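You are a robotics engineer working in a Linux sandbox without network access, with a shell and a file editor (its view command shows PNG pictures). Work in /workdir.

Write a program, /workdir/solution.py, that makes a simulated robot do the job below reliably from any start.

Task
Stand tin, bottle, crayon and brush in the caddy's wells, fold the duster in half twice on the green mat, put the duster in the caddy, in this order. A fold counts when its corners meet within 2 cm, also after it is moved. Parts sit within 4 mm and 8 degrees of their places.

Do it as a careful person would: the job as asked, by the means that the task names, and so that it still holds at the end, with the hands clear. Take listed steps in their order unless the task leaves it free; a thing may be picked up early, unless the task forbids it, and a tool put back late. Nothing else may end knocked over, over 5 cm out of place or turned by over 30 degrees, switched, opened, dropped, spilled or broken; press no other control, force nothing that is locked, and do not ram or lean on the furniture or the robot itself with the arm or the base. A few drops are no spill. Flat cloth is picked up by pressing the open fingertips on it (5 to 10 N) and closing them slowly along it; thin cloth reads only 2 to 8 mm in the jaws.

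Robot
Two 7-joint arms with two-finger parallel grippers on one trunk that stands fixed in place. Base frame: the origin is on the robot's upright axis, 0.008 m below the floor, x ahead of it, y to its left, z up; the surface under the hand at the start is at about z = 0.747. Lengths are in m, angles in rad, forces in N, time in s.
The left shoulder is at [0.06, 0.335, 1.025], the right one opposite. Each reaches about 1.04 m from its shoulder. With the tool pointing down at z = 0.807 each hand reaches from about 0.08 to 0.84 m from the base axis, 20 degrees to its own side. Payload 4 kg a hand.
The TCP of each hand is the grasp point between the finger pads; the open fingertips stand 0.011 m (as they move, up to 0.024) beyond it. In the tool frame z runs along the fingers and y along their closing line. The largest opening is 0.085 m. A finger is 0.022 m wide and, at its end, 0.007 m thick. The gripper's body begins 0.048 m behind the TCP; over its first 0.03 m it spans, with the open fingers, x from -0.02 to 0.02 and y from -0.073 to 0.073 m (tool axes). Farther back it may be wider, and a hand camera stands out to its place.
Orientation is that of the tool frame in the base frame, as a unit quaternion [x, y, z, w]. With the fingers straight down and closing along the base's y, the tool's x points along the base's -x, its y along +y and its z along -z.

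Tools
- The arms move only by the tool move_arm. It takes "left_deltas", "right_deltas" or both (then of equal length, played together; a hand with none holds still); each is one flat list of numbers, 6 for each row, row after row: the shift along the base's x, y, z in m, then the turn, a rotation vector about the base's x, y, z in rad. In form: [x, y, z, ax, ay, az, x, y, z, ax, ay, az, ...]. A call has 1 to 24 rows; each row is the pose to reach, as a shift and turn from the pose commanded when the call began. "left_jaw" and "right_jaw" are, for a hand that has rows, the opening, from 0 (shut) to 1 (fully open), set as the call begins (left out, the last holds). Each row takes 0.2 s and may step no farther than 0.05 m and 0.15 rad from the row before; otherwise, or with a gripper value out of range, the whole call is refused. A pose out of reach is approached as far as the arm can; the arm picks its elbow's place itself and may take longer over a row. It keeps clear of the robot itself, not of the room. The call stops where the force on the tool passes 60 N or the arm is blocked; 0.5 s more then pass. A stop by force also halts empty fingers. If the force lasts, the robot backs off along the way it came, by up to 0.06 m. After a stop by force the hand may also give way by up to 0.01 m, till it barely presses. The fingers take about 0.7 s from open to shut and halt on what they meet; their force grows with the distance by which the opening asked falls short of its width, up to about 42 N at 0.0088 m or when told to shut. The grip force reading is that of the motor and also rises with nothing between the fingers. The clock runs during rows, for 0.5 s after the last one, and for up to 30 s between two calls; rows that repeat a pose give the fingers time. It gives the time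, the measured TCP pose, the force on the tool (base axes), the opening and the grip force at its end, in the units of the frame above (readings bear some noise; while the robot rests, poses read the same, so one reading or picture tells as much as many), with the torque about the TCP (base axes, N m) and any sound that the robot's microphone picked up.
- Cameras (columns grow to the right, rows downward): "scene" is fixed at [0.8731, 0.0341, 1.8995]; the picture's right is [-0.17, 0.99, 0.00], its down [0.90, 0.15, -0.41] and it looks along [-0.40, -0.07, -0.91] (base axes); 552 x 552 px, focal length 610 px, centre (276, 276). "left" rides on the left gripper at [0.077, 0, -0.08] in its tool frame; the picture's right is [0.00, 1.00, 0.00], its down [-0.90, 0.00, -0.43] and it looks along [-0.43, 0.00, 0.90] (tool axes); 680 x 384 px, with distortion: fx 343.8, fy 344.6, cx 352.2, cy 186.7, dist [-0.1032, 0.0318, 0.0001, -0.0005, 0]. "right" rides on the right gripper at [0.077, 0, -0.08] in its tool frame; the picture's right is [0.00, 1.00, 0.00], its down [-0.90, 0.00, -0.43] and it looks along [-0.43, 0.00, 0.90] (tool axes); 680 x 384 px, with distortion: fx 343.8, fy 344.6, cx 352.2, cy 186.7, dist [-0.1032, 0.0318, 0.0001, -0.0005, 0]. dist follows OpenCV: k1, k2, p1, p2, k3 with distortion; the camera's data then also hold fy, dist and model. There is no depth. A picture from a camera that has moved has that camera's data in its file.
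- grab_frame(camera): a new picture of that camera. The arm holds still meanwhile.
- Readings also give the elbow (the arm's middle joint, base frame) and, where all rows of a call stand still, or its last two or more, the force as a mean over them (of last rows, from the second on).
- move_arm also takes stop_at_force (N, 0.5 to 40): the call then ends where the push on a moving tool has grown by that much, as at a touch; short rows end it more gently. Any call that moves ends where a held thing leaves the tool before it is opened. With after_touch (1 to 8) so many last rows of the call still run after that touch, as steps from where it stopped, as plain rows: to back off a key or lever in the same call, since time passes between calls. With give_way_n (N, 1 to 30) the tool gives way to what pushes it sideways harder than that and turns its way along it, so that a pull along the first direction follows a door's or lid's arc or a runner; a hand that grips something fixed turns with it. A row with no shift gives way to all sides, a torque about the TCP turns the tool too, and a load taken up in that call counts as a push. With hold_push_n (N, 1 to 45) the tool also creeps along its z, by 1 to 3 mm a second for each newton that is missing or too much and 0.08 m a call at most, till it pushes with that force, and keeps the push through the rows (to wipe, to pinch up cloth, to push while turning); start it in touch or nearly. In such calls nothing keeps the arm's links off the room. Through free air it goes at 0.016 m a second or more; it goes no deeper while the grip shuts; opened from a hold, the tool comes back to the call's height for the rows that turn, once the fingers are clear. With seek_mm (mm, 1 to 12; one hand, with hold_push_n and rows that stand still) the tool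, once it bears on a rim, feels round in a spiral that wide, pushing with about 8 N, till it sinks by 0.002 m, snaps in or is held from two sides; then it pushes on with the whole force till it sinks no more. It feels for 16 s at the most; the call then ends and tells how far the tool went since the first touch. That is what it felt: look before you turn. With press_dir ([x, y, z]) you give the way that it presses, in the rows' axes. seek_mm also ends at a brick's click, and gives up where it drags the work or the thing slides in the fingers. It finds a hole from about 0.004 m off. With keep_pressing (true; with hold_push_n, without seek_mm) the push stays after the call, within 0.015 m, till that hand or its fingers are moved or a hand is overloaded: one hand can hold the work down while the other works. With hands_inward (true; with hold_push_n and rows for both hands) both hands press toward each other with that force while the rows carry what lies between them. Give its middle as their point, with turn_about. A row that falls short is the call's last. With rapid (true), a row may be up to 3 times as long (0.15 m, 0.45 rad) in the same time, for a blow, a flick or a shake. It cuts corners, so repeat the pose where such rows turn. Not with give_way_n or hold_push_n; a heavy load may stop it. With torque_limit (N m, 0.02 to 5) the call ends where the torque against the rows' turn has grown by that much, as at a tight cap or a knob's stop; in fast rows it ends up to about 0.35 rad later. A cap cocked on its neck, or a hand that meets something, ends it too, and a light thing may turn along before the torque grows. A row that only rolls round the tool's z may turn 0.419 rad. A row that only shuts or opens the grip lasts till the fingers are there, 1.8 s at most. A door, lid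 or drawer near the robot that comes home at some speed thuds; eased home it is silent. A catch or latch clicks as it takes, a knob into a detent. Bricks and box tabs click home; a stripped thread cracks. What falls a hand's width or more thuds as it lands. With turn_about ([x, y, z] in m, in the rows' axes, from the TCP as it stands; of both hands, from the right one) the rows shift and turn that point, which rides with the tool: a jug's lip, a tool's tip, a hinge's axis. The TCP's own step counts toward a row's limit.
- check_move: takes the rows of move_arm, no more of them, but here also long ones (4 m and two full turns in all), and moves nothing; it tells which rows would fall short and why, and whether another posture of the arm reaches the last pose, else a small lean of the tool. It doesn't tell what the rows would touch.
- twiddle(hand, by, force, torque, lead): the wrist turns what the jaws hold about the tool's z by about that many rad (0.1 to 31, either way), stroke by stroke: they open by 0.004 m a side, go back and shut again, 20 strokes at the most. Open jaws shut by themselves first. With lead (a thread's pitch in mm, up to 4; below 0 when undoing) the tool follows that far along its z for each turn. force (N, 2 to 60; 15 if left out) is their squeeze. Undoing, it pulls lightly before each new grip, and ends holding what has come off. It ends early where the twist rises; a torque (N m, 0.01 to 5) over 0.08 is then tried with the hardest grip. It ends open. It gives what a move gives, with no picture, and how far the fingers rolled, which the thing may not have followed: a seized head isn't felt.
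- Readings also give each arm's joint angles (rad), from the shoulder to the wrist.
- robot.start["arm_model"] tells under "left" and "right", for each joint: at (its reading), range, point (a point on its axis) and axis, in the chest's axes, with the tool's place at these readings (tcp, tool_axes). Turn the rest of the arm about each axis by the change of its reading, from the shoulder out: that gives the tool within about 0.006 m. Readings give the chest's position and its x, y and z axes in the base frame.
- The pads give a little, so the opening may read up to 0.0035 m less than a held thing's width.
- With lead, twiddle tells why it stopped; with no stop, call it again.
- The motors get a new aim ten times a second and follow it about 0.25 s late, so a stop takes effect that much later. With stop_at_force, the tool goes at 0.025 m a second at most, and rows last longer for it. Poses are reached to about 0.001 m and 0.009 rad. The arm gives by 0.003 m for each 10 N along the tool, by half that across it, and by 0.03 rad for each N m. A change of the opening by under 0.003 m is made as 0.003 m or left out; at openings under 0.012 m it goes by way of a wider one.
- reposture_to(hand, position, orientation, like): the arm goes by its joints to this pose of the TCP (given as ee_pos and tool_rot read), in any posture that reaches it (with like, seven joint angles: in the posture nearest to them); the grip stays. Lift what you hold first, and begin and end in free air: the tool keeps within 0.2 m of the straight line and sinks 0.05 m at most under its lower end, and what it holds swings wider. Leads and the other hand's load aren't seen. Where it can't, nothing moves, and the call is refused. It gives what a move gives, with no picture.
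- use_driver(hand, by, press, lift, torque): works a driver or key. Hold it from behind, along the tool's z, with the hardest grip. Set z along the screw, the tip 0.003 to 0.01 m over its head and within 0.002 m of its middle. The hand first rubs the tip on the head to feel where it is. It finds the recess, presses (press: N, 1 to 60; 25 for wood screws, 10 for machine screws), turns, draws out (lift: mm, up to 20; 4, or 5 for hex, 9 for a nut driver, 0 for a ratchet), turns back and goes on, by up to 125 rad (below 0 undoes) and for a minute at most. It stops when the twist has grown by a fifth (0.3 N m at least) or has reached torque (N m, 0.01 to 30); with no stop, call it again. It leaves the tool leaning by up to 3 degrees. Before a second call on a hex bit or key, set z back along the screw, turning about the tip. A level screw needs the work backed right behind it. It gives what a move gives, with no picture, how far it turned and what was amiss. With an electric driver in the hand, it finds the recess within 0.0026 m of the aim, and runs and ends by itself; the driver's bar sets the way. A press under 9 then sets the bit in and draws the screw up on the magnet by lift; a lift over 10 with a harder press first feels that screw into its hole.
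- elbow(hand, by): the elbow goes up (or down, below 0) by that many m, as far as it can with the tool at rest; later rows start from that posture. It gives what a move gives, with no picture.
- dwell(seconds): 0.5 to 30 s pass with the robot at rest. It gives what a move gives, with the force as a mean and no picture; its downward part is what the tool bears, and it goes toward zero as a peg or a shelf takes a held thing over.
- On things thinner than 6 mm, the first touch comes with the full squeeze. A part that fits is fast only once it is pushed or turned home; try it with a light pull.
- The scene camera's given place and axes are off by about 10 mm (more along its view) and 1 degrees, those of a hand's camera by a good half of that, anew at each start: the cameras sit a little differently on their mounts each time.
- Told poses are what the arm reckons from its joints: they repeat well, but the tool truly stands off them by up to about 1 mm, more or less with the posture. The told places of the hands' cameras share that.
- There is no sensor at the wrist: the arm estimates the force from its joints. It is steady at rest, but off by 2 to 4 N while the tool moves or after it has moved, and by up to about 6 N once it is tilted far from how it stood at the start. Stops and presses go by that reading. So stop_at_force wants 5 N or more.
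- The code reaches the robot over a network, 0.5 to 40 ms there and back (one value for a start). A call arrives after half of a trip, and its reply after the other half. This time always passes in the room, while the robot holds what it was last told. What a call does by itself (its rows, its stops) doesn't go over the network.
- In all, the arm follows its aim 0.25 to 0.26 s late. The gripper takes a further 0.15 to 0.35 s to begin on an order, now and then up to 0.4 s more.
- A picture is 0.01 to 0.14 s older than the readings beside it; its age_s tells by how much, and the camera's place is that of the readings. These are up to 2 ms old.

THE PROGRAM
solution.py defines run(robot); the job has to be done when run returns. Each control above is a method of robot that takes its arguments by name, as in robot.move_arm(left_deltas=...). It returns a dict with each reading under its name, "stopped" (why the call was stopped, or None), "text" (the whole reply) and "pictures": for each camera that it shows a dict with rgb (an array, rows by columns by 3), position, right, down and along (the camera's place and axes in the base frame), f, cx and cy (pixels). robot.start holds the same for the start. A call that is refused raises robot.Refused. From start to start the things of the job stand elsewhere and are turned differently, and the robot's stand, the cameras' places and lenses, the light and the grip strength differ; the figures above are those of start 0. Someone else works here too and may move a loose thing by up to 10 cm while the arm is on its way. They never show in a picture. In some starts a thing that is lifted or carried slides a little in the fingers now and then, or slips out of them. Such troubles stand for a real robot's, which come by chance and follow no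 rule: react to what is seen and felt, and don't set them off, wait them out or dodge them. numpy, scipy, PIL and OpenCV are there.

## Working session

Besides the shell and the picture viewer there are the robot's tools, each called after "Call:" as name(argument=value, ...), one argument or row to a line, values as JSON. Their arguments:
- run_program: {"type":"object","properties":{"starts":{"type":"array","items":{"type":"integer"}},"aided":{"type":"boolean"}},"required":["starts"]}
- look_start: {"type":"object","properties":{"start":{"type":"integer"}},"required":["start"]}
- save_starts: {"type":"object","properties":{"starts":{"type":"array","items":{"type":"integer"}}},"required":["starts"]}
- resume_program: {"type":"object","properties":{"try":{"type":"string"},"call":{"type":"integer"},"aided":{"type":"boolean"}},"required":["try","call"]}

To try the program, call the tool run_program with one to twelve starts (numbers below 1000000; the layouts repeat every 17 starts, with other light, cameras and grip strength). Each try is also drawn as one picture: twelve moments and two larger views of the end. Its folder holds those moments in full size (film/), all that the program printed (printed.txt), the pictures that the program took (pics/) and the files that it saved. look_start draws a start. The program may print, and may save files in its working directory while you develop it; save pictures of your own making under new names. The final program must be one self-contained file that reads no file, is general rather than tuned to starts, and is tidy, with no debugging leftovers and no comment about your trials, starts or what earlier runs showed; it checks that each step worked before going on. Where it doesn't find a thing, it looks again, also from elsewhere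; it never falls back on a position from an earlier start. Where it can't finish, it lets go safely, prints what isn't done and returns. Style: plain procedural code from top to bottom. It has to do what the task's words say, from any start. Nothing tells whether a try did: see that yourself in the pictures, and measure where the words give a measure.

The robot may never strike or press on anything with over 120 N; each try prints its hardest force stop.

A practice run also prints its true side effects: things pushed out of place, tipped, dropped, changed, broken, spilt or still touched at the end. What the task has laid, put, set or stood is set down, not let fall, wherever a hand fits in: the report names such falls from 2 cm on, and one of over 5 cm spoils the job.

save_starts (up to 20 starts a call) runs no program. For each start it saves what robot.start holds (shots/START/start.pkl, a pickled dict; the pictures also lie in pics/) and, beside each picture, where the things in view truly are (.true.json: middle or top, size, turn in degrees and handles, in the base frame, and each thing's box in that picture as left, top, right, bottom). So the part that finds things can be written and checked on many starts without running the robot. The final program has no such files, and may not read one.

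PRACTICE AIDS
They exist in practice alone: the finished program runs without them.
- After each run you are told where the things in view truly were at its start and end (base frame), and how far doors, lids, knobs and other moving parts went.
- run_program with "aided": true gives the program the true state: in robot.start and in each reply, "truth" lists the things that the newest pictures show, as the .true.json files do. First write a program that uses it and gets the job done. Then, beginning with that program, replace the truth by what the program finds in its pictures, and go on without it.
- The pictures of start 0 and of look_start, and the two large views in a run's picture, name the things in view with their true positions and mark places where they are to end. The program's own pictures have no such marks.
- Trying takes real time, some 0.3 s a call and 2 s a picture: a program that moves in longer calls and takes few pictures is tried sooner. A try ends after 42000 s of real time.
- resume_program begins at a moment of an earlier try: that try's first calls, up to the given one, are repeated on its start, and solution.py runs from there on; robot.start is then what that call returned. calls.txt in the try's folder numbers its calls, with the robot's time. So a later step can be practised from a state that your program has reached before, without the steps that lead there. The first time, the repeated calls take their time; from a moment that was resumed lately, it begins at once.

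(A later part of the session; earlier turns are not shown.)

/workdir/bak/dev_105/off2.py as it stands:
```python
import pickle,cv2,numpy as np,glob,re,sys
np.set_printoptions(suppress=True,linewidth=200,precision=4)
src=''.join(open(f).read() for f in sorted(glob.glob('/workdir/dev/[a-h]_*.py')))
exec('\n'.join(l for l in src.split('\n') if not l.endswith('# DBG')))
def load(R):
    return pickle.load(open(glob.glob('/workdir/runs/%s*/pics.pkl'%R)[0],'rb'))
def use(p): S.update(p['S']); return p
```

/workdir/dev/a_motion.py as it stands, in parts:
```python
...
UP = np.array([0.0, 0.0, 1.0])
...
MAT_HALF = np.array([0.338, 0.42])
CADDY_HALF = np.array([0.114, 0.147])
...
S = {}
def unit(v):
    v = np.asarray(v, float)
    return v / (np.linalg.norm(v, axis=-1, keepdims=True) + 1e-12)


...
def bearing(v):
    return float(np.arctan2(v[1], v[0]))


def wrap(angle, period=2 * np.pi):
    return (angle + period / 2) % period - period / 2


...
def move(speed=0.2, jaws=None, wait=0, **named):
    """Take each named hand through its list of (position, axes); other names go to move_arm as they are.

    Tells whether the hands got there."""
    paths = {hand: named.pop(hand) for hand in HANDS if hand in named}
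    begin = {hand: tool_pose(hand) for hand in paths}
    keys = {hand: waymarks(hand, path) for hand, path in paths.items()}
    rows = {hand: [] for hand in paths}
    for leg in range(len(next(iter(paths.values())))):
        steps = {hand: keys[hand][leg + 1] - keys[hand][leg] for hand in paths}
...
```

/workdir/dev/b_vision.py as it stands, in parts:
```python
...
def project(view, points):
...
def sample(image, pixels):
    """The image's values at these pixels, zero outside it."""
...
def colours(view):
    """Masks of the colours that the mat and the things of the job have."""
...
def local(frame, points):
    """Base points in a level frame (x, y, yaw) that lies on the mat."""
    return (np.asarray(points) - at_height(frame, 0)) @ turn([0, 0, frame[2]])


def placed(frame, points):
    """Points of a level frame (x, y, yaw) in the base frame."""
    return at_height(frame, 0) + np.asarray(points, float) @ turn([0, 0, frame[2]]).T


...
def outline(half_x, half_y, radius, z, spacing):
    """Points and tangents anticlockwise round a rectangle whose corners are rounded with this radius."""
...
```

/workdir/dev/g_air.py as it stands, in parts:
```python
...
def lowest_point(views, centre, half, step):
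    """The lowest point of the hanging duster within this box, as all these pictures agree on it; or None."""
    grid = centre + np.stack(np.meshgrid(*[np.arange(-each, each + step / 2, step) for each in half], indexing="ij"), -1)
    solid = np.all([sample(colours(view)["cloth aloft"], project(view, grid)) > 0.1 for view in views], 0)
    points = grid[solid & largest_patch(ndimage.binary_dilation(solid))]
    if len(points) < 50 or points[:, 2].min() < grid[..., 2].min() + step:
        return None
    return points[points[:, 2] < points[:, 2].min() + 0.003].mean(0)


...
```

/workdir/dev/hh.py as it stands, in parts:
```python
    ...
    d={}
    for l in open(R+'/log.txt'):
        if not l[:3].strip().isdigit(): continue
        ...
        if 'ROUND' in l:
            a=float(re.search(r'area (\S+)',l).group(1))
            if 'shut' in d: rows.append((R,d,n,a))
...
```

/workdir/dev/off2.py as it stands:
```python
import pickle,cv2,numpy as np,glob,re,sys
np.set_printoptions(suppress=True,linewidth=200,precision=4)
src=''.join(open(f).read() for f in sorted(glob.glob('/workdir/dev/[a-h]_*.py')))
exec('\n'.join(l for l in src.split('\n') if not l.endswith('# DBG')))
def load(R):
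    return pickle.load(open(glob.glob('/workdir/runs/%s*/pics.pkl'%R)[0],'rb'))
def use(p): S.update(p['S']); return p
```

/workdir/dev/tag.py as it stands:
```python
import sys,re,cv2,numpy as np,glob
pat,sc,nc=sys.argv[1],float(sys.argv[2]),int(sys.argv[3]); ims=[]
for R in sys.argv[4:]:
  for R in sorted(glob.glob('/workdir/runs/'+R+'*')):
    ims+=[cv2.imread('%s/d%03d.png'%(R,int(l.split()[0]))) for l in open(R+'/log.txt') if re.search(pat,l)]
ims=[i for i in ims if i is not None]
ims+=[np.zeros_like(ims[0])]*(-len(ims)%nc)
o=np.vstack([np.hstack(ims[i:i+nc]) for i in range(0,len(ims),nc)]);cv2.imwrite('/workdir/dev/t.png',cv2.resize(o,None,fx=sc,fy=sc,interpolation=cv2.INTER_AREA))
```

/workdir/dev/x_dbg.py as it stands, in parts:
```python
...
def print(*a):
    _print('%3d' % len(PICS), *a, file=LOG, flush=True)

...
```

View /workdir/dev/t.png

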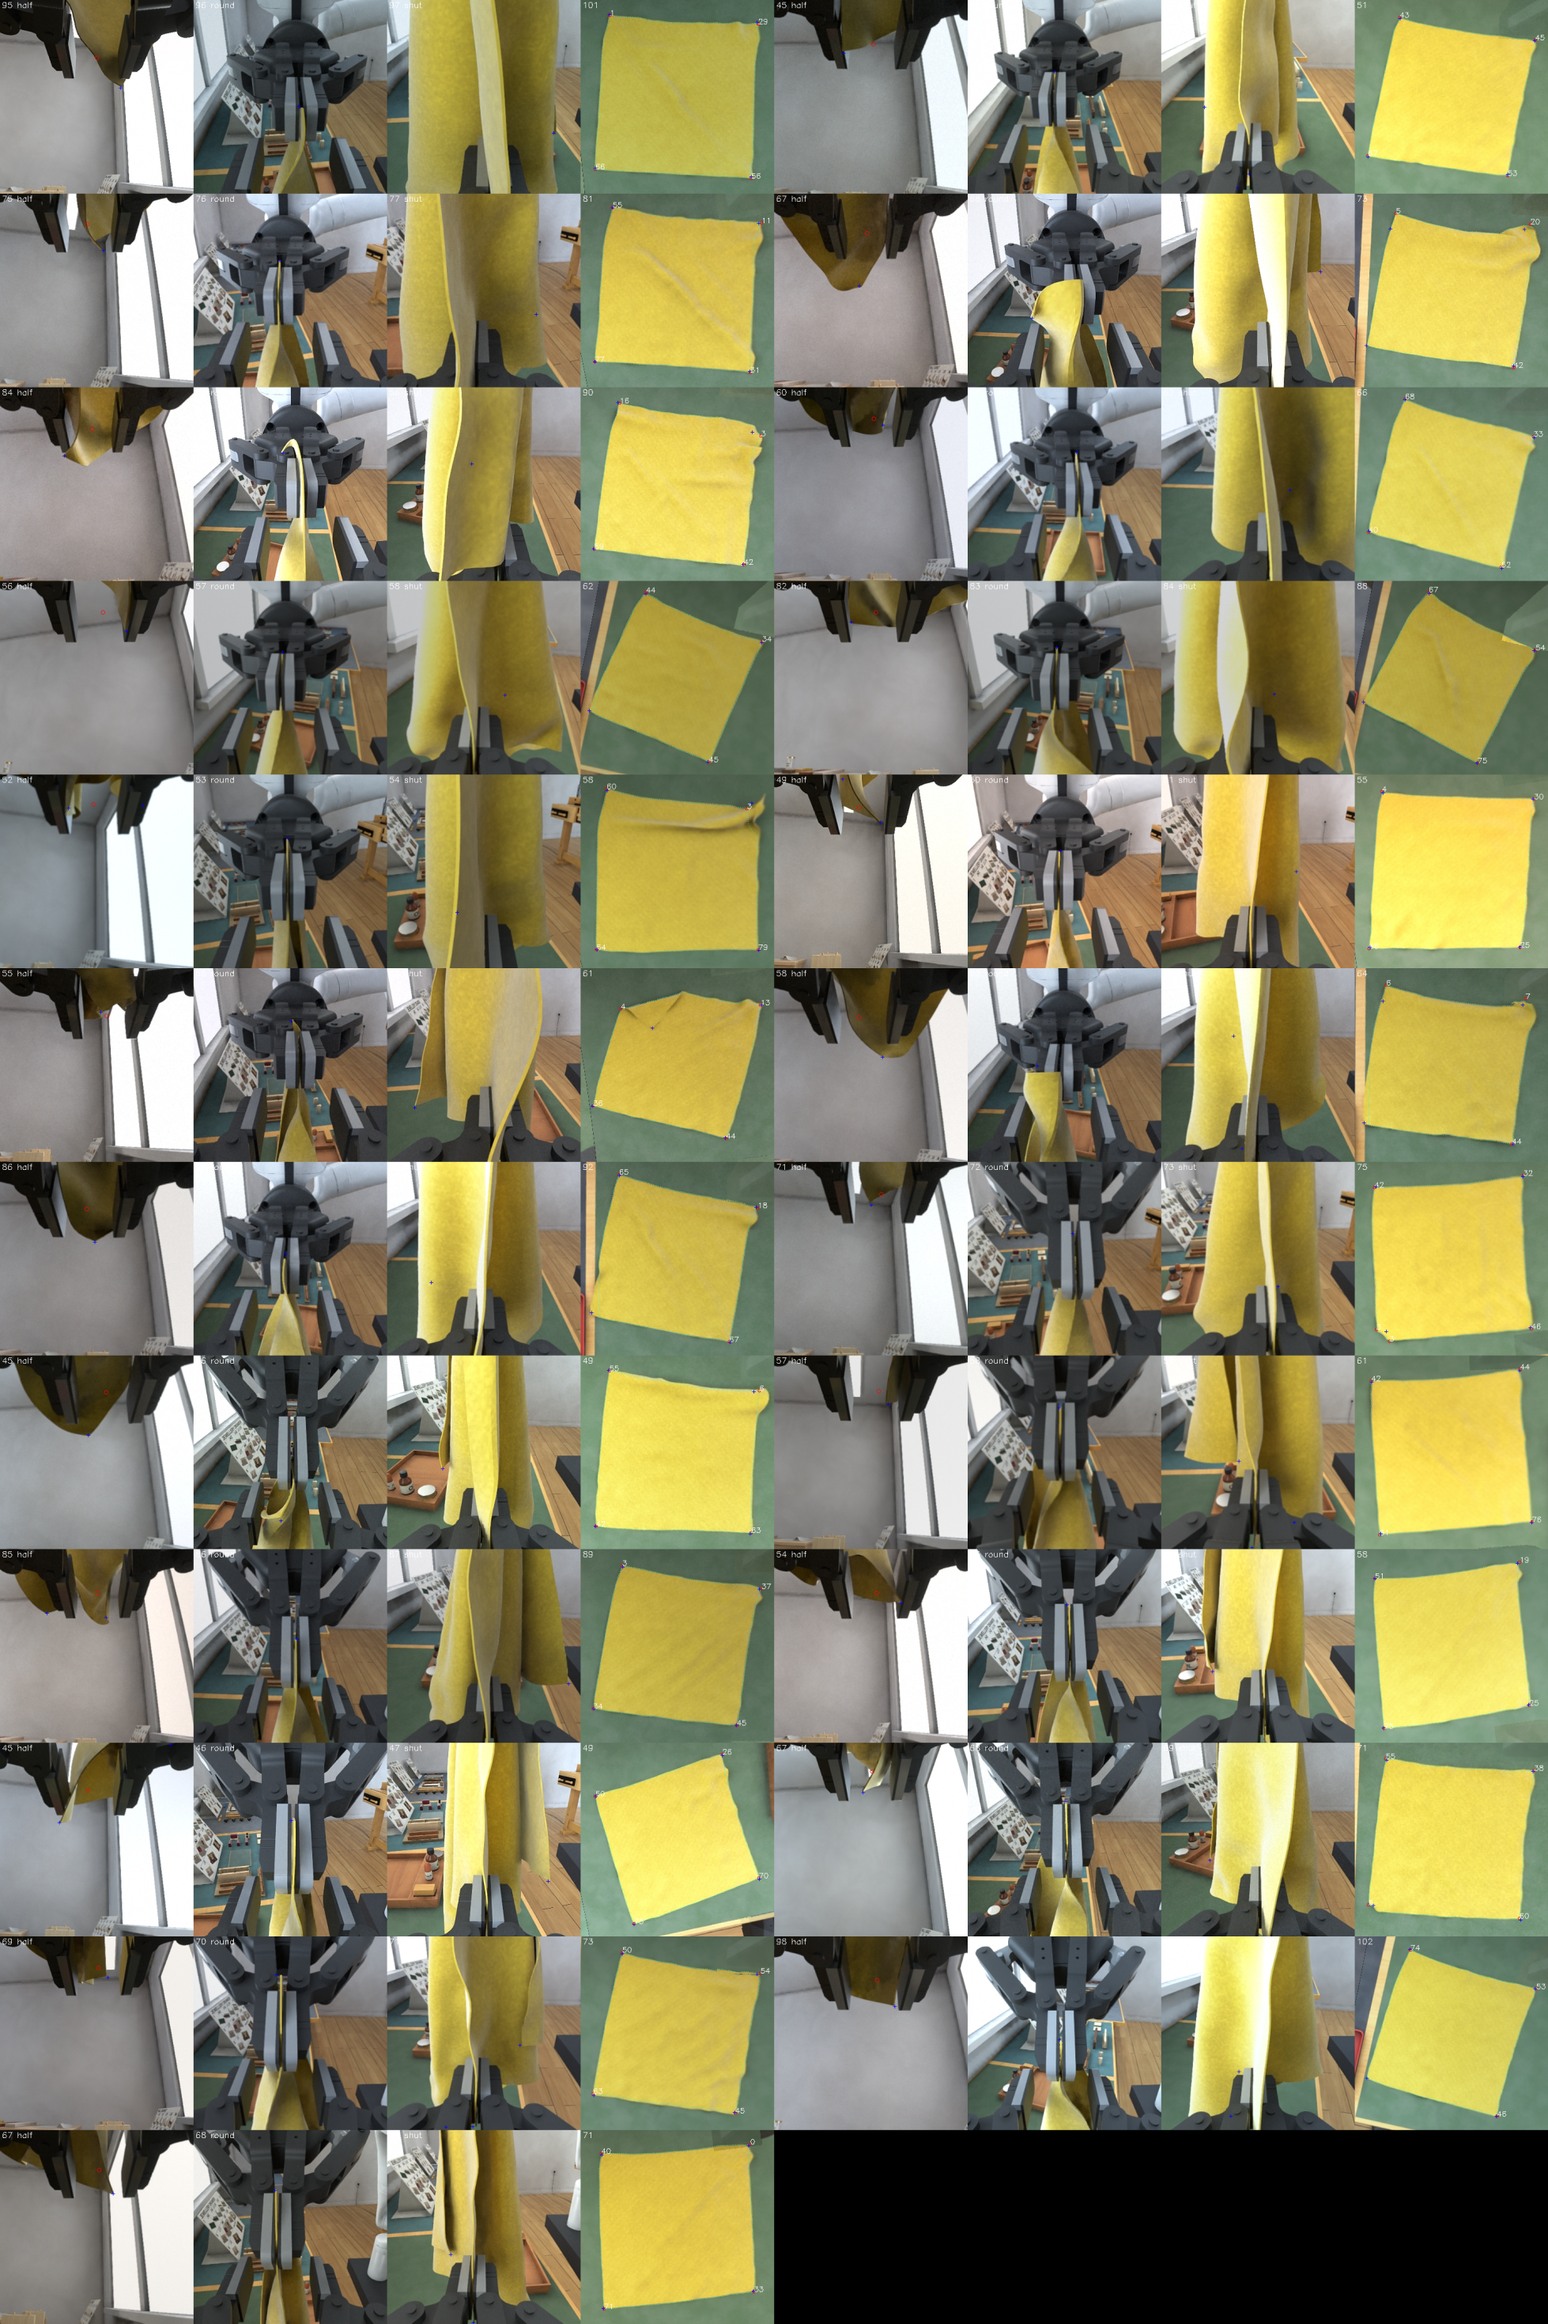

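```bash
cd /workdir; cat > /tmp/o.py <<'E'
exec(open('/workdir/dev/off2.py').read())
rows=[];tiles=[]
for R in sorted(glob.glob('/workdir/runs/11[03]*')):
    if '166' in R: continue
    P=None; ev=[]; cur=None
    for l in open(R+'/log.txt'):
        if not l[:3].strip().isdigit(): continue
        n=int(l.split()[0])
        if ' in jaws ' in l: cur=dict(n=n,tip=np.array([int(x) for x in re.search(r'in jaws \[([^]]*)\]',l).group(1).split()])/1000,res='?'); ev.append(cur)
        elif 'ACT o' in l: cur['res']='o'; cur=None
        elif 'ROUND' in l and cur: cur['res']=re.search(r'area (\S+)',l).group(1); cur=None
    if not ev: continue
    P=pickle.load(open(R+'/pics.pkl','rb'))
    for e in ev:
        n=e['n']; vs=P[n-6:n]; use(vs[0]); tip=e['tip']+S['table']*UP
        t=lowest_point(vs[:4],tip,(0.09,0.11,0.07),0.002)
        if t is None: continue
        ws=[];row=[]
        for v in (vs[1],vs[0],vs[2],vs[3],vs[4]):
            d=unit((t-v['position'])*[1,1,0]); s=np.cross(d,UP)
            g=t+np.arange(-.08,.08,.001)[None,:,None]*s+np.arange(.1,-.03,-.001)[:,None,None]*UP
            px=project(v,g); m=sample(colours(v)['cloth aloft'],px)>.5
            row.append(sample(v['rgb'],px).astype(np.uint8))
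            lab,_=ndimage.label(m[75:]); k=lab[15:28,70:90]; k=k[k>0]
            ws.append(int((lab[0]==np.bincount(k).argmax()).sum()) if len(k) else -1)
        im=np.ascontiguousarray(np.hstack(row)); cv2.putText(im,'%s/%d %s'%(R[-3:],n,e['res']),(2,125),0,.45,(255,0,0)); 
        rows.append((R[14:],n,e['res'],ws,im))
        for v in vs: v.pop('colours',None)
pickle.dump(rows,open('/tmp/rows.pkl','wb'))
rows.sort(key=lambda r:r[3][1])
for r in rows: print(*r[:4])
E
python3 /tmp/o.py
```

```text
113_start159 68 0.97 [30, 6, 13, 53, 33]
110_start148 80 0.74 [88, 7, 80, 0, 8]
113_start165 93 o [31, 9, 0, 25, 19]
110_start148 93 0.29 [56, 10, 5, 0, 0]
113_start152 56 0.98 [51, 16, 26, 26, 15]
110_start136 68 0.16 [28, 17, 21, 65, 18]
110_start147 48 0.98 [49, 22, 34, 1, 19]
110_start143 48 o [78, 23, 65, 39, 21]
113_start153 44 0.53 [28, 24, 47, 45, 27]
113_start158 66 0.96 [64, 24, 47, 19, 28]
113_start165 66 0.97 [34, 24, 23, 14, 60]
110_start143 55 0.97 [70, 26, 64, 10, 23]
110_start136 84 o [46, 27, 16, 21, 31]
113_start153 62 0.58 [62, 27, 57, 57, 28]
113_start150 100 0.24 [26, 28, 63, 50, 20]
110_start149 70 0.46 [45, 29, 30, 17, 41]
113_start150 91 o [39, 29, 23, 17, 30]
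113_start158 88 0.29 [29, 29, 32, 24, 29]
113_start158 99 ? [28, 29, 33, 38, 33]
113_start165 122 ? [35, 29, 37, 24, 35]
110_start140 74 0.95 [53, 30, 19, 22, 38]
113_start150 59 o [15, 31, 26, 46, 35]
113_start150 109 ? [26, 31, 18, 53, 44]
113_start151 91 ? [44, 31, 36, 17, 32]
113_start159 55 0.30 [51, 31, 15, 13, 39]
113_start165 82 0.52 [56, 31, 72, 67, 48]
113_start158 53 0.37 [48, 35, 20, 41, 60]
110_start143 94 0.35 [16, 36, 20, 54, 58]
113_start154 53 0.96 [48, 36, 40, 20, 35]
110_start148 102 ? [71, 37, 33, 17, 39]
113_start138 50 0.18 [47, 38, 37, 16, 33]
113_start165 52 o [24, 38, 23, 54, 38]
110_start136 77 o [59, 41, 34, 11, 43]
113_start165 59 o [48, 41, 33, 16, 37]
113_start157 44 0.97 [22, 43, 60, 68, 45]
110_start137 64 0.47 [29, 44, 33, 33, 67]
113_start138 92 ? [55, 44, 39, 8, 0]
110_start136 104 ? [63, 45, 50, 17, 41]
113_start150 66 0.31 [36, 45, 53, 44, 43]
113_start165 100 0.70 [68, 45, 46, 40, 26]
110_start149 44 0.56 [54, 46, 44, 24, 43]
110_start140 51 0.19 [39, 47, 40, 37, 53]
110_start141 96 ? [15, 47, 62, 75, 47]
113_start151 67 0.80 [28, 47, 58, 50, 70]
110_start140 61 0.52 [26, 48, 49, 56, 46]
113_start151 78 0.33 [32, 48, 43, 41, 57]
113_start138 70 0.98 [58, 49, 46, 17, 40]
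113_start138 83 0.20 [33, 49, 49, 54, 54]
113_start152 45 0.28 [53, 49, 53, 35, 48]
110_start149 85 0.95 [66, 51, 53, 16, 52]
110_start141 49 0.41 [45, 52, 51, 49, 57]
110_start136 91 0.56 [60, 53, 49, 23, 46]
110_start139 44 0.97 [58, 53, 48, 30, 55]
110_start148 44 0.26 [42, 53, 43, 29, 47]
110_start140 44 o [27, 54, 54, 53, 57]
113_start160 110 0.48 [48, 54, 59, 58, 55]
110_start148 54 0.91 [64, 55, 59, 35, 53]
113_start153 73 0.51 [61, 55, 56, 41, 88]
110_start141 66 0.88 [0, 56, 69, 76, 28]
110_start137 57 o [41, 57, 61, 53, 56]
110_start137 44 0.33 [61, 58, 65, 41, 46]
110_start141 83 0.94 [59, 58, 25, 33, 49]
110_start145 44 o [39, 60, 61, 51, 70]
110_start145 51 0.91 [20, 60, 51, 65, 64]
110_start149 98 0.66 [51, 60, 64, 49, 68]
110_start142 59 0.97 [17, 62, 46, 73, 71]
110_start149 111 ? [91, 63, 82, 34, 64]
113_start150 77 o [30, 63, 64, 66, 54]
110_start143 68 0.49 [46, 64, 63, 66, 69]
110_start137 94 0.96 [67, 67, 66, 47, 63]
110_start143 81 0.96 [74, 67, 50, 24, 81]
113_start151 56 0.57 [61, 67, 51, 45, 82]
110_start148 67 0.46 [71, 68, 69, 56, 72]
113_start165 111 0.79 [56, 68, 63, 52, 75]
113_start151 45 0.73 [58, 69, 63, 37, 81]
113_start158 77 0.69 [57, 69, 61, 41, 93]
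113_start159 44 0.66 [79, 72, 68, 56, 21]
110_start137 81 0.52 [30, 75, 21, 35, 29]
110_start136 46 0.20 [55, 77, 71, 51, 73]
113_start160 97 0.96 [84, 77, 90, 69, 76]
110_start149 57 0.86 [90, 79, 85, 47, 75]
113_start153 55 o [81, 79, 83, 66, 84]
113_start153 84 0.97 [36, 80, 56, 59, 83]
110_start136 55 0.19 [50, 81, 60, 66, 89]
113_start150 44 0.92 [78, 82, 84, 71, 83]
110_start142 44 0.56 [57, 84, 62, 61, 84]
113_start138 59 0.59 [59, 87, 61, 76, 69]
113_start150 84 o [51, 94, 53, 45, 86]
```

```bash
cd /workdir; grep -E "ROUND.*area (0\.(9|8[5-9])|1\.)" runs/11[03]*/log.txt | cut -c6-200; python3 dev/tag.py "ROUND.*area (0\.(9|8[5-9])|1\.)" 0.8 6 113
```

```text
110_start137/log.txt:101 ROUND 6 715.8 area 0.96 1111 h [ 1  4  0 92] depth [ 4  3  5 11] [310 314 309 298] [437 433] True 1/6 3/0 12/3 3/2
110_start137/log.txt:103 ROUND 7 734.0 area 0.99 1111 h [1 3 1 5] depth [4 2 3 5] [315 315 315 312] [445 443] True 1/6 1/0 2/2 0/2
110_start139/log.txt: 51 ROUND 1 325.7 area 0.97 1111 h [-2  0  2  2] depth [ 2  8  2 13] [315 313 307 304] [451 424] True 3/0 13/2 3/0 14/0
110_start139/log.txt: 53 ROUND 2 344.8 area 1.01 1111 h [-1  0  1  1] depth [5 5 4 7] [316 312 318 313] [448 443] True 1/0 5/2 2/0 2/0
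110_start140/log.txt: 81 ROUND 3 544.7 area 0.95 1101 h [1 6 6 0] depth [ 2  2  4 13] [314 316 304 299] [436 435] True 2/5 11/3 15/1 1/0
110_start140/log.txt: 83 ROUND 4 563.6 area 0.98 1111 h [0 4 6 0] depth [3 2 4 7] [318 315 315 309] [447 442] True 1/3 1/3 5/0 1/0
110_start141/log.txt: 73 ROUND 3 513.9 area 0.88 0101 h [-1  2  8 22] depth [ 5  7 13 13] [289 311 299 298] [436 409] False 0/0 24/12 56/0 18/0
110_start141/log.txt: 90 ROUND 6 717.2 area 0.94 1101 h [3 4 0 8] depth [ 4  6 16 13] [309 314 299 299] [438 425] True 1/0 32/0 19/1 2/0
110_start142/log.txt: 66 ROUND 2 416.1 area 0.97 1111 h [ 7  2 -1  5] depth [ 8  4  5 10] [311 311 305 303] [431 438] True 3/0 12/0 3/1 4/6
110_start142/log.txt: 68 ROUND 3 434.4 area 0.99 1111 h [ 7 -3 -1  3] depth [6 3 4 6] [314 315 313 313] [442 445] True 0/0 3/0 1/0 3/6
110_start143/log.txt: 62 ROUND 2 422.7 area 0.97 0111 h [-1  3  6  0] depth [13  5  2 12] [317 311 314 301] [449 431] False 14/0 1/3 4/8 1/3
110_start143/log.txt: 88 ROUND 4 649.3 area 0.96 0111 h [ 0 -6  3 -3] depth [15  4  6 15] [316 315 310 298] [442 435] False 14/1 10/0 1/0 0/7
110_start145/log.txt: 58 ROUND 1 326.4 area 0.91 1111 h [ 0  2 27  4] depth [ 7  3 19 17] [312 314 274 275] [401 428] True 1/5 33/30 23/0 3/0
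110_start145/log.txt: 60 ROUND 2 348.1 area 0.96 1111 h [-2 -1 13  2] depth [3 3 2 4] [308 316 314 316] [453 434] True 8/4 1/13 3/0 2/0
110_start145/log.txt: 62 ROUND 3 369.7 area 0.99 1111 h [-1  0  7  2] depth [2 3 5 2] [316 315 313 320] [450 444] True 0/4 1/5 1/0 1/0
110_start147/log.txt: 55 ROUND 2 342.6 area 0.98 1111 h [ 0  2  5 28] depth [ 3 12  3 10] [319 307 303 310] [452 423] True 1/0 17/0 1/0 10/0
110_start147/log.txt: 57 ROUND 3 361.7 area 1.01 1111 h [1 0 8 0] depth [4 6 4 5] [314 316 317 316] [451 443] True 1/4 2/0 1/0 4/0
110_start147/log.txt: 59 ROUND 4 380.1 area 1.02 1111 h [ 0  2  5 -1] depth [5 6 3 5] [318 315 314 318] [451 445] True 0/2 3/0 1/0 2/0
110_start148/log.txt: 61 ROUND 2 417.9 area 0.91 1110 h [ 5  0  9 10] depth [ 6 10  5 56] [284 309 310 317] [440 423] True 2/0 142/4 1/5 4/4
110_start149/log.txt: 64 ROUND 2 399.2 area 0.86 0101 h [ 2  5 10 25] depth [13  4 13 15] [292 303 291 304] [430 411] False 52/0 23/3 1/9 32/0
110_start149/log.txt: 92 ROUND 4 616.7 area 0.95 0111 h [ 2 -4  1 -3] depth [22  6  5  9] [319 310 299 312] [438 438] False 4/0 13/4 3/0 4/9
113_start138/log.txt: 75 ROUND 3 523.5 area 0.98 1011 h [-1 -1  3  0] depth [ 9 19  7  3] [306 316 318 315] [433 454] True 2/3 16/0 16/1 10/1
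113_start150/log.txt: 49 ROUND 1 300.1 area 0.92 1111 h [ 1 -1 19 -2] depth [6 5 2 7] [312 312 285 303] [425 432] True 0/1 30/1 15/1 2/1
113_start150/log.txt: 51 ROUND 2 319.1 area 0.94 1111 h [ 2  0  9 -1] depth [5 3 4 2] [311 312 298 314] [435 439] True 2/1 20/1 2/1 2/1
113_start150/log.txt: 53 ROUND 3 338.0 area 0.95 1111 h [ 3  0  9 -4] depth [4 2 3 3] [311 312 298 315] [434 441] True 1/1 21/1 0/1 2/1
113_start152/log.txt: 61 ROUND 2 418.6 area 0.98 1111 h [ 1  3 -1  1] depth [8 6 4 4] [307 315 313 314] [438 444] True 6/0 3/0 1/0 1/0
113_start153/log.txt: 89 ROUND 4 684.3 area 0.97 1111 h [ 8 -3  2 42] depth [ 5 12  5 12] [316 314 302 307] [448 427] True 0/5 13/0 1/0 14/0
113_start153/log.txt: 91 ROUND 5 703.0 area 1.00 1111 h [ 8 -3  3  2] depth [5 6 6 7] [317 313 313 315] [448 441] True 1/4 3/0 0/0 6/0
113_start154/log.txt: 58 ROUND 1 336.5 area 0.96 1110 h [ 4  2  1 -2] depth [10  2 13  5] [304 316 309 301] [420 449] True 0/0 17/0 1/0 13/2
113_start154/log.txt: 60 ROUND 2 355.2 area 1.01 1111 h [ 4  2  1 -3] depth [6 4 6 5] [316 316 318 313] [444 449] True 0/0 3/0 2/0 2/3
113_start157/log.txt: 49 ROUND 1 303.7 area 0.97 1111 h [ 3  0 -1  2] depth [6 5 9 4] [313 313 312 302] [428 448] True 0/0 4/3 1/0 12/0
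113_start157/log.txt: 51 ROUND 2 323.9 area 1.00 1111 h [ 2  0 -2  1] depth [5 5 5 3] [315 314 313 315] [442 447] True 1/0 1/3 1/0 0/0
113_start158/log.txt: 71 ROUND 3 520.7 area 0.96 0111 h [ 8 -2  3  0] depth [14  7  3  9] [316 314 306 307] [449 430] True 11/0 6/10 4/0 9/0
113_start159/log.txt: 73 ROUND 4 532.9 area 0.97 1111 h [-5  5 -2  6] depth [ 3  7  5 11] [314 312 311 305] [450 428] True 0/1 9/4 0/4 16/4
113_start159/log.txt: 75 ROUND 5 553.0 area 0.99 1111 h [-3  5 -1  5] depth [2 5 3 4] [319 312 310 317] [449 441] True 1/1 4/3 0/5 4/4
113_start159/log.txt: 77 ROUND 6 573.7 area 1.00 1111 h [-5  5 -2  6] depth [3 5 4 5] [316 312 311 318] [448 441] True 1/1 3/3 0/5 4/4
113_start160/log.txt:102 ROUND 1 575.8 area 0.96 0111 h [51  0  0  3] depth [ 6  6  2 11] [315 315 309 304] [445 434] False 4/1 3/1 8/0 0/0
113_start165/log.txt: 71 ROUND 1 370.0 area 0.97 1111 h [ 7  3  0 74] depth [11  2 13  5] [306 319 310 302] [422 451] True 1/0 17/0 1/0 13/6
113_start165/log.txt: 73 ROUND 2 388.2 area 1.02 1111 h [8 1 0 3] depth [7 4 5 8] [316 319 316 317] [445 452] True 0/0 2/0 1/0 3/7
```

View /workdir/dev/t.png

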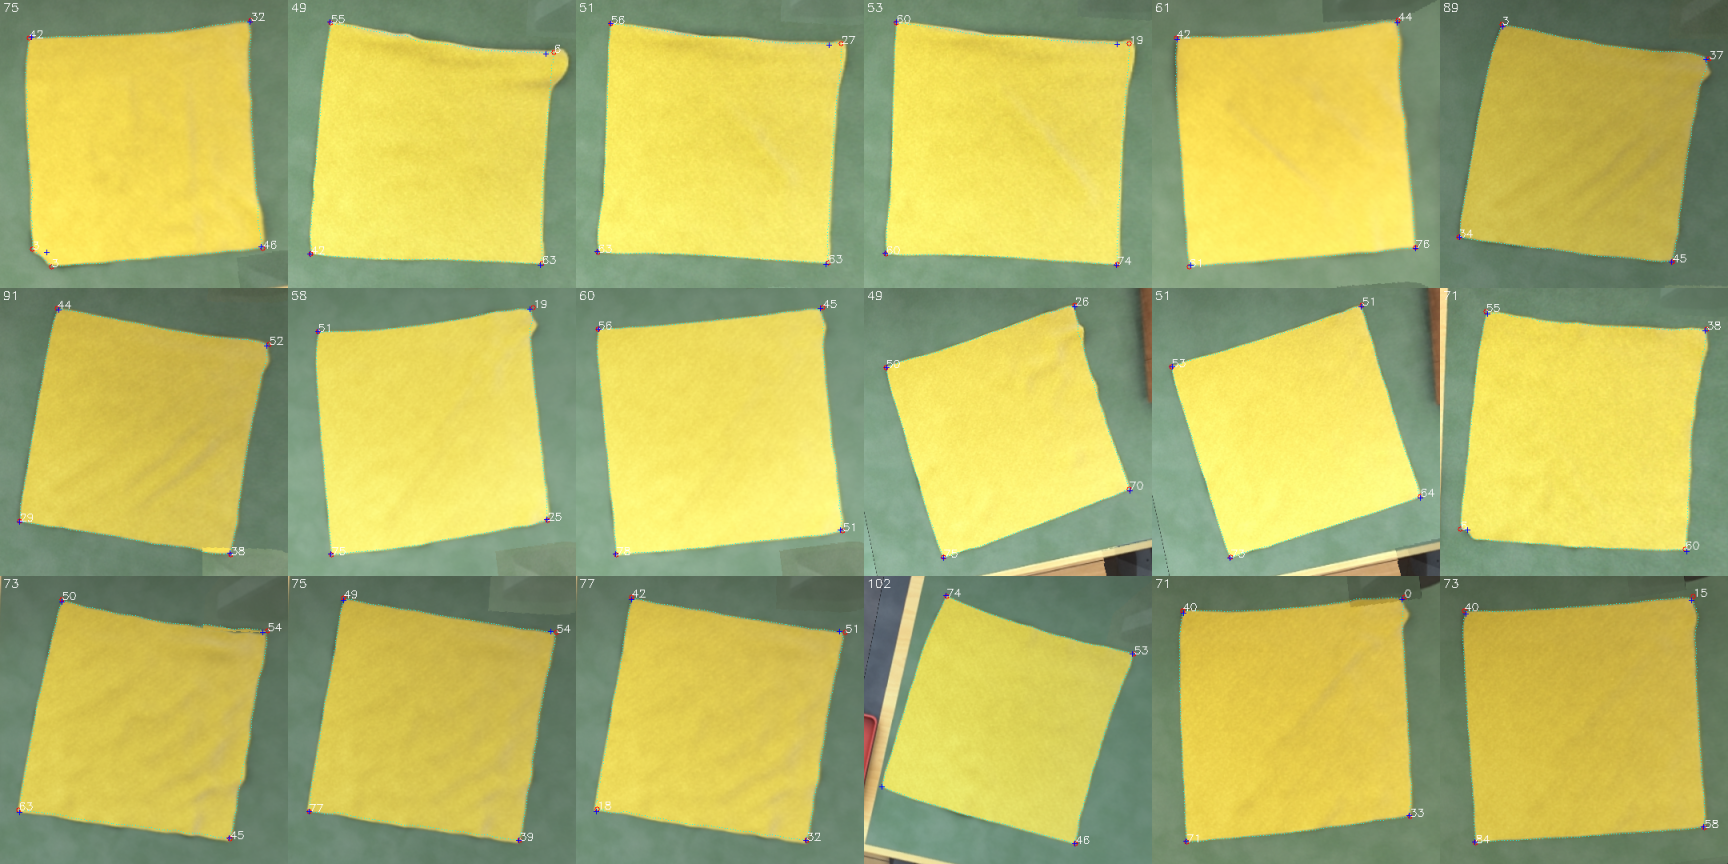

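```bash
cd /workdir; cat > /tmp/o.py <<'E'
exec(open('/workdir/dev/off2.py').read())
for R in sorted(glob.glob('/workdir/runs/11[03]*')):
    L=open(R+'/log.txt').read().split('\n'); P=None; last=''
    for l in L:
        if 'ACT h' in l: last='h'
        if 'ROUND' in l:
            a=float(re.search(r'area (\S+)',l).group(1)); n=int(l.split()[0])
            if last=='h' and a>.85:
                P=P or pickle.load(open(R+'/pics.pkl','rb')); p=use(P[n-1])
                c=[np.array(t['own_corners']) for t in p['truth'] if 'own_corners' in t][0]
                w=local(S['work'],c); m=local(S['mat'],c); rim=placed(S['caddy'],outline(*CADDY_HALF,0,0,.01)[0])
                d=w-w.mean(0); ang=np.degrees(np.mean([wrap(bearing(x)-np.pi/4,np.pi/2) for x in d]))
                edge=np.vstack([c[i]+np.linspace(0,1,20)[:,None]*(c[i-1]-c[i]) for i in range(4)])
                print(R[14:],int(R.split('start')[1])%17,n,'work',S['work'].round(2),'off',(1000*w.mean(0)[:2]).round(),'turn %.0f'%ang,'left margin %.0f near %.0f caddy %.0f'%(1000*(MAT_HALF[1]-m[:,1].max()),1000*(m[:,0].min()+MAT_HALF[0]),1000*np.linalg.norm(edge[:,None]-rim,axis=-1).min()), 'room %.0f'%(1000*(MAT_HALF[1]-local(S['mat'],rim)[:,1].max())))
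            last=''
E
python3 /tmp/o.py; python3 -c "
import pickle,numpy as np
np.set_printoptions(precision=3,suppress=True)
d=pickle.load(open('/workdir/dev/layouts.pkl','rb'))
for k in sorted(d): print(k,d[k])"
```

```text
110_start137 1 101 work [0.53 0.12 0.12] off [57. 31.] turn -10 left margin 114 near 138 caddy 124 room 584
110_start139 3 51 work [ 0.53  0.12 -0.03] off [34. 14.] turn -9 left margin 42 near 103 caddy 90 room 493
110_start140 4 81 work [0.54 0.12 0.21] off [67. 24.] turn -17 left margin 100 near 91 caddy 94 room 553
110_start141 5 73 work [ 0.62  0.1  -0.05] off [60. 29.] turn -3 left margin -1 near 124 caddy 169 room 484
110_start141 5 90 work [ 0.62  0.1  -0.05] off [ 38. -17.] turn -5 left margin 47 near 95 caddy 121 room 484
110_start142 6 66 work [ 0.61  0.12 -0.04] off [52.  5.] turn -13 left margin 30 near 79 caddy 234 room 615
110_start143 7 62 work [ 0.58  0.07 -0.22] off [38. 17.] turn -11 left margin -4 near 70 caddy 239 room 578
110_start143 7 88 work [ 0.58  0.07 -0.22] off [65. 11.] turn -16 left margin -8 near 87 caddy 231 room 578
110_start145 9 58 work [0.54 0.12 0.24] off [64. 13.] turn -15 left margin 74 near 94 caddy 131 room 531
110_start147 11 55 work [0.57 0.13 0.15] off [45. 24.] turn -12 left margin 105 near 85 caddy 97 room 563
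110_start148 12 61 work [0.51 0.27 0.14] off [28. 16.] turn -20 left margin 67 near 101 caddy 82 room 514
110_start149 13 64 work [ 0.55  0.12 -0.  ] off [54. 38.] turn -5 left margin -6 near 113 caddy 280 room 573
110_start149 13 92 work [ 0.55  0.12 -0.  ] off [59. 29.] turn -12 left margin -12 near 91 caddy 281 room 573
113_start138 2 75 work [0.57 0.13 0.15] off [13. 14.] turn -6 left margin 107 near 56 caddy 138 room 570
113_start150 14 49 work [ 0.54  0.12 -0.05] off [28. 27.] turn -2 left margin 125 near 91 caddy 120 room 551
113_start152 16 61 work [0.53 0.14 0.05] off [ 6. -2.] turn 1 left margin 249 near 94 caddy 58 room 619
113_start153 0 89 work [ 0.53  0.12 -0.02] off [35. 25.] turn -8 left margin 70 near 81 caddy 159 room 581
113_start154 1 58 work [0.53 0.12 0.12] off [5. 4.] turn -1 left margin 160 near 104 caddy 153 room 631
113_start157 4 49 work [0.54 0.12 0.21] off [ 3. -8.] turn 6 left margin 163 near 41 caddy 70 room 555
113_start158 5 71 work [ 0.62  0.1  -0.04] off [17. -0.] turn -3 left margin 38 near 68 caddy 136 room 481
113_start159 6 73 work [ 0.61  0.12 -0.05] off [29.  2.] turn -6 left margin 44 near 76 caddy 240 room 616
113_start160 7 102 work [ 0.58  0.07 -0.22] off [23. 24.] turn -5 left margin 4 near 70 caddy 253 room 579
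113_start165 12 71 work [0.5  0.3  0.14] off [23.  8.] turn -5 left margin 83 near 111 caddy 88 room 479
0 {'mat': array([ 0.654, -0.027, -0.022]), 'caddy': array([ 0.521, -0.303,  4.724]), 'work': array([ 0.531,  0.12 , -0.022]), 'table': np.float64(0.7326636479149832)}
1 {'mat': array([0.62 , 0.036, 0.118]), 'caddy': array([ 0.582, -0.297,  4.824]), 'work': array([0.53 , 0.12 , 0.118]), 'table': np.float64(0.7390636479149832)}
2 {'mat': array([0.711, 0.008, 0.153]), 'caddy': array([ 0.626, -0.274,  4.882]), 'work': array([0.565, 0.125, 0.153]), 'table': np.float64(0.7391636479149832)}
3 {'mat': array([ 0.626, -0.063, -0.031]), 'caddy': array([ 0.575, -0.256,  4.749]), 'work': array([ 0.53 ,  0.12 , -0.031]), 'table': np.float64(0.7453636479149832)}
4 {'mat': array([0.687, 0.053, 0.214]), 'caddy': array([ 0.743, -0.21 ,  1.639]), 'work': array([0.543, 0.123, 0.214]), 'table': np.float64(0.7404636479149832)}
5 {'mat': array([ 0.732, -0.126, -0.039]), 'caddy': array([ 0.62 , -0.342,  4.286]), 'work': array([ 0.615,  0.102, -0.039]), 'table': np.float64(0.7449636479149833)}
6 {'mat': array([ 0.726, -0.089, -0.048]), 'caddy': array([ 0.56 , -0.395,  4.639]), 'work': array([ 0.61 ,  0.116, -0.048]), 'table': np.float64(0.7439636479149833)}
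7 {'mat': array([ 0.655, -0.176, -0.223]), 'caddy': array([ 0.574, -0.454,  4.362]), 'work': array([ 0.582,  0.07 , -0.223]), 'table': np.float64(0.7322636479149832)}
8 {'mat': array([0.685, 0.083, 0.048]), 'caddy': array([ 0.538, -0.235,  4.743]), 'work': array([0.558, 0.121, 0.048]), 'table': np.float64(0.7360636479149832)}
9 {'mat': array([0.698, 0.013, 0.24 ]), 'caddy': array([ 0.651, -0.246,  4.836]), 'work': array([0.541, 0.123, 0.24 ]), 'table': np.float64(0.7399636479149833)}
11 {'mat': array([0.705, 0.042, 0.153]), 'caddy': array([ 0.739, -0.236,  5.042]), 'work': array([0.565, 0.125, 0.153]), 'table': np.float64(0.7420636479149832)}
12 {'mat': array([0.62 , 0.161, 0.135]), 'caddy': array([ 0.436, -0.08 ,  3.209]), 'work': array([0.505, 0.304, 0.135]), 'table': np.float64(0.7493636479149832)}
13 {'mat': array([ 0.67 , -0.104, -0.022]), 'caddy': array([ 0.513, -0.404,  1.305]), 'work': array([ 0.549,  0.12 , -0.022]), 'table': np.float64(0.7380636479149832)}
14 {'mat': array([ 0.656,  0.004, -0.048]), 'caddy': array([ 0.692, -0.29 ,  6.098]), 'work': array([ 0.536,  0.12 , -0.048]), 'table': np.float64(0.7470636479149833)}
15 {'mat': array([ 0.689, -0.136, -0.135]), 'caddy': array([ 0.529, -0.422,  4.73 ]), 'work': array([ 0.594,  0.102, -0.135]), 'table': np.float64(0.7410636479149832)}
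16 {'mat': array([0.619, 0.13 , 0.048]), 'caddy': array([ 0.448, -0.194,  4.74 ]), 'work': array([0.529, 0.144, 0.048]), 'table': np.float64(0.7461636479149832)}
```

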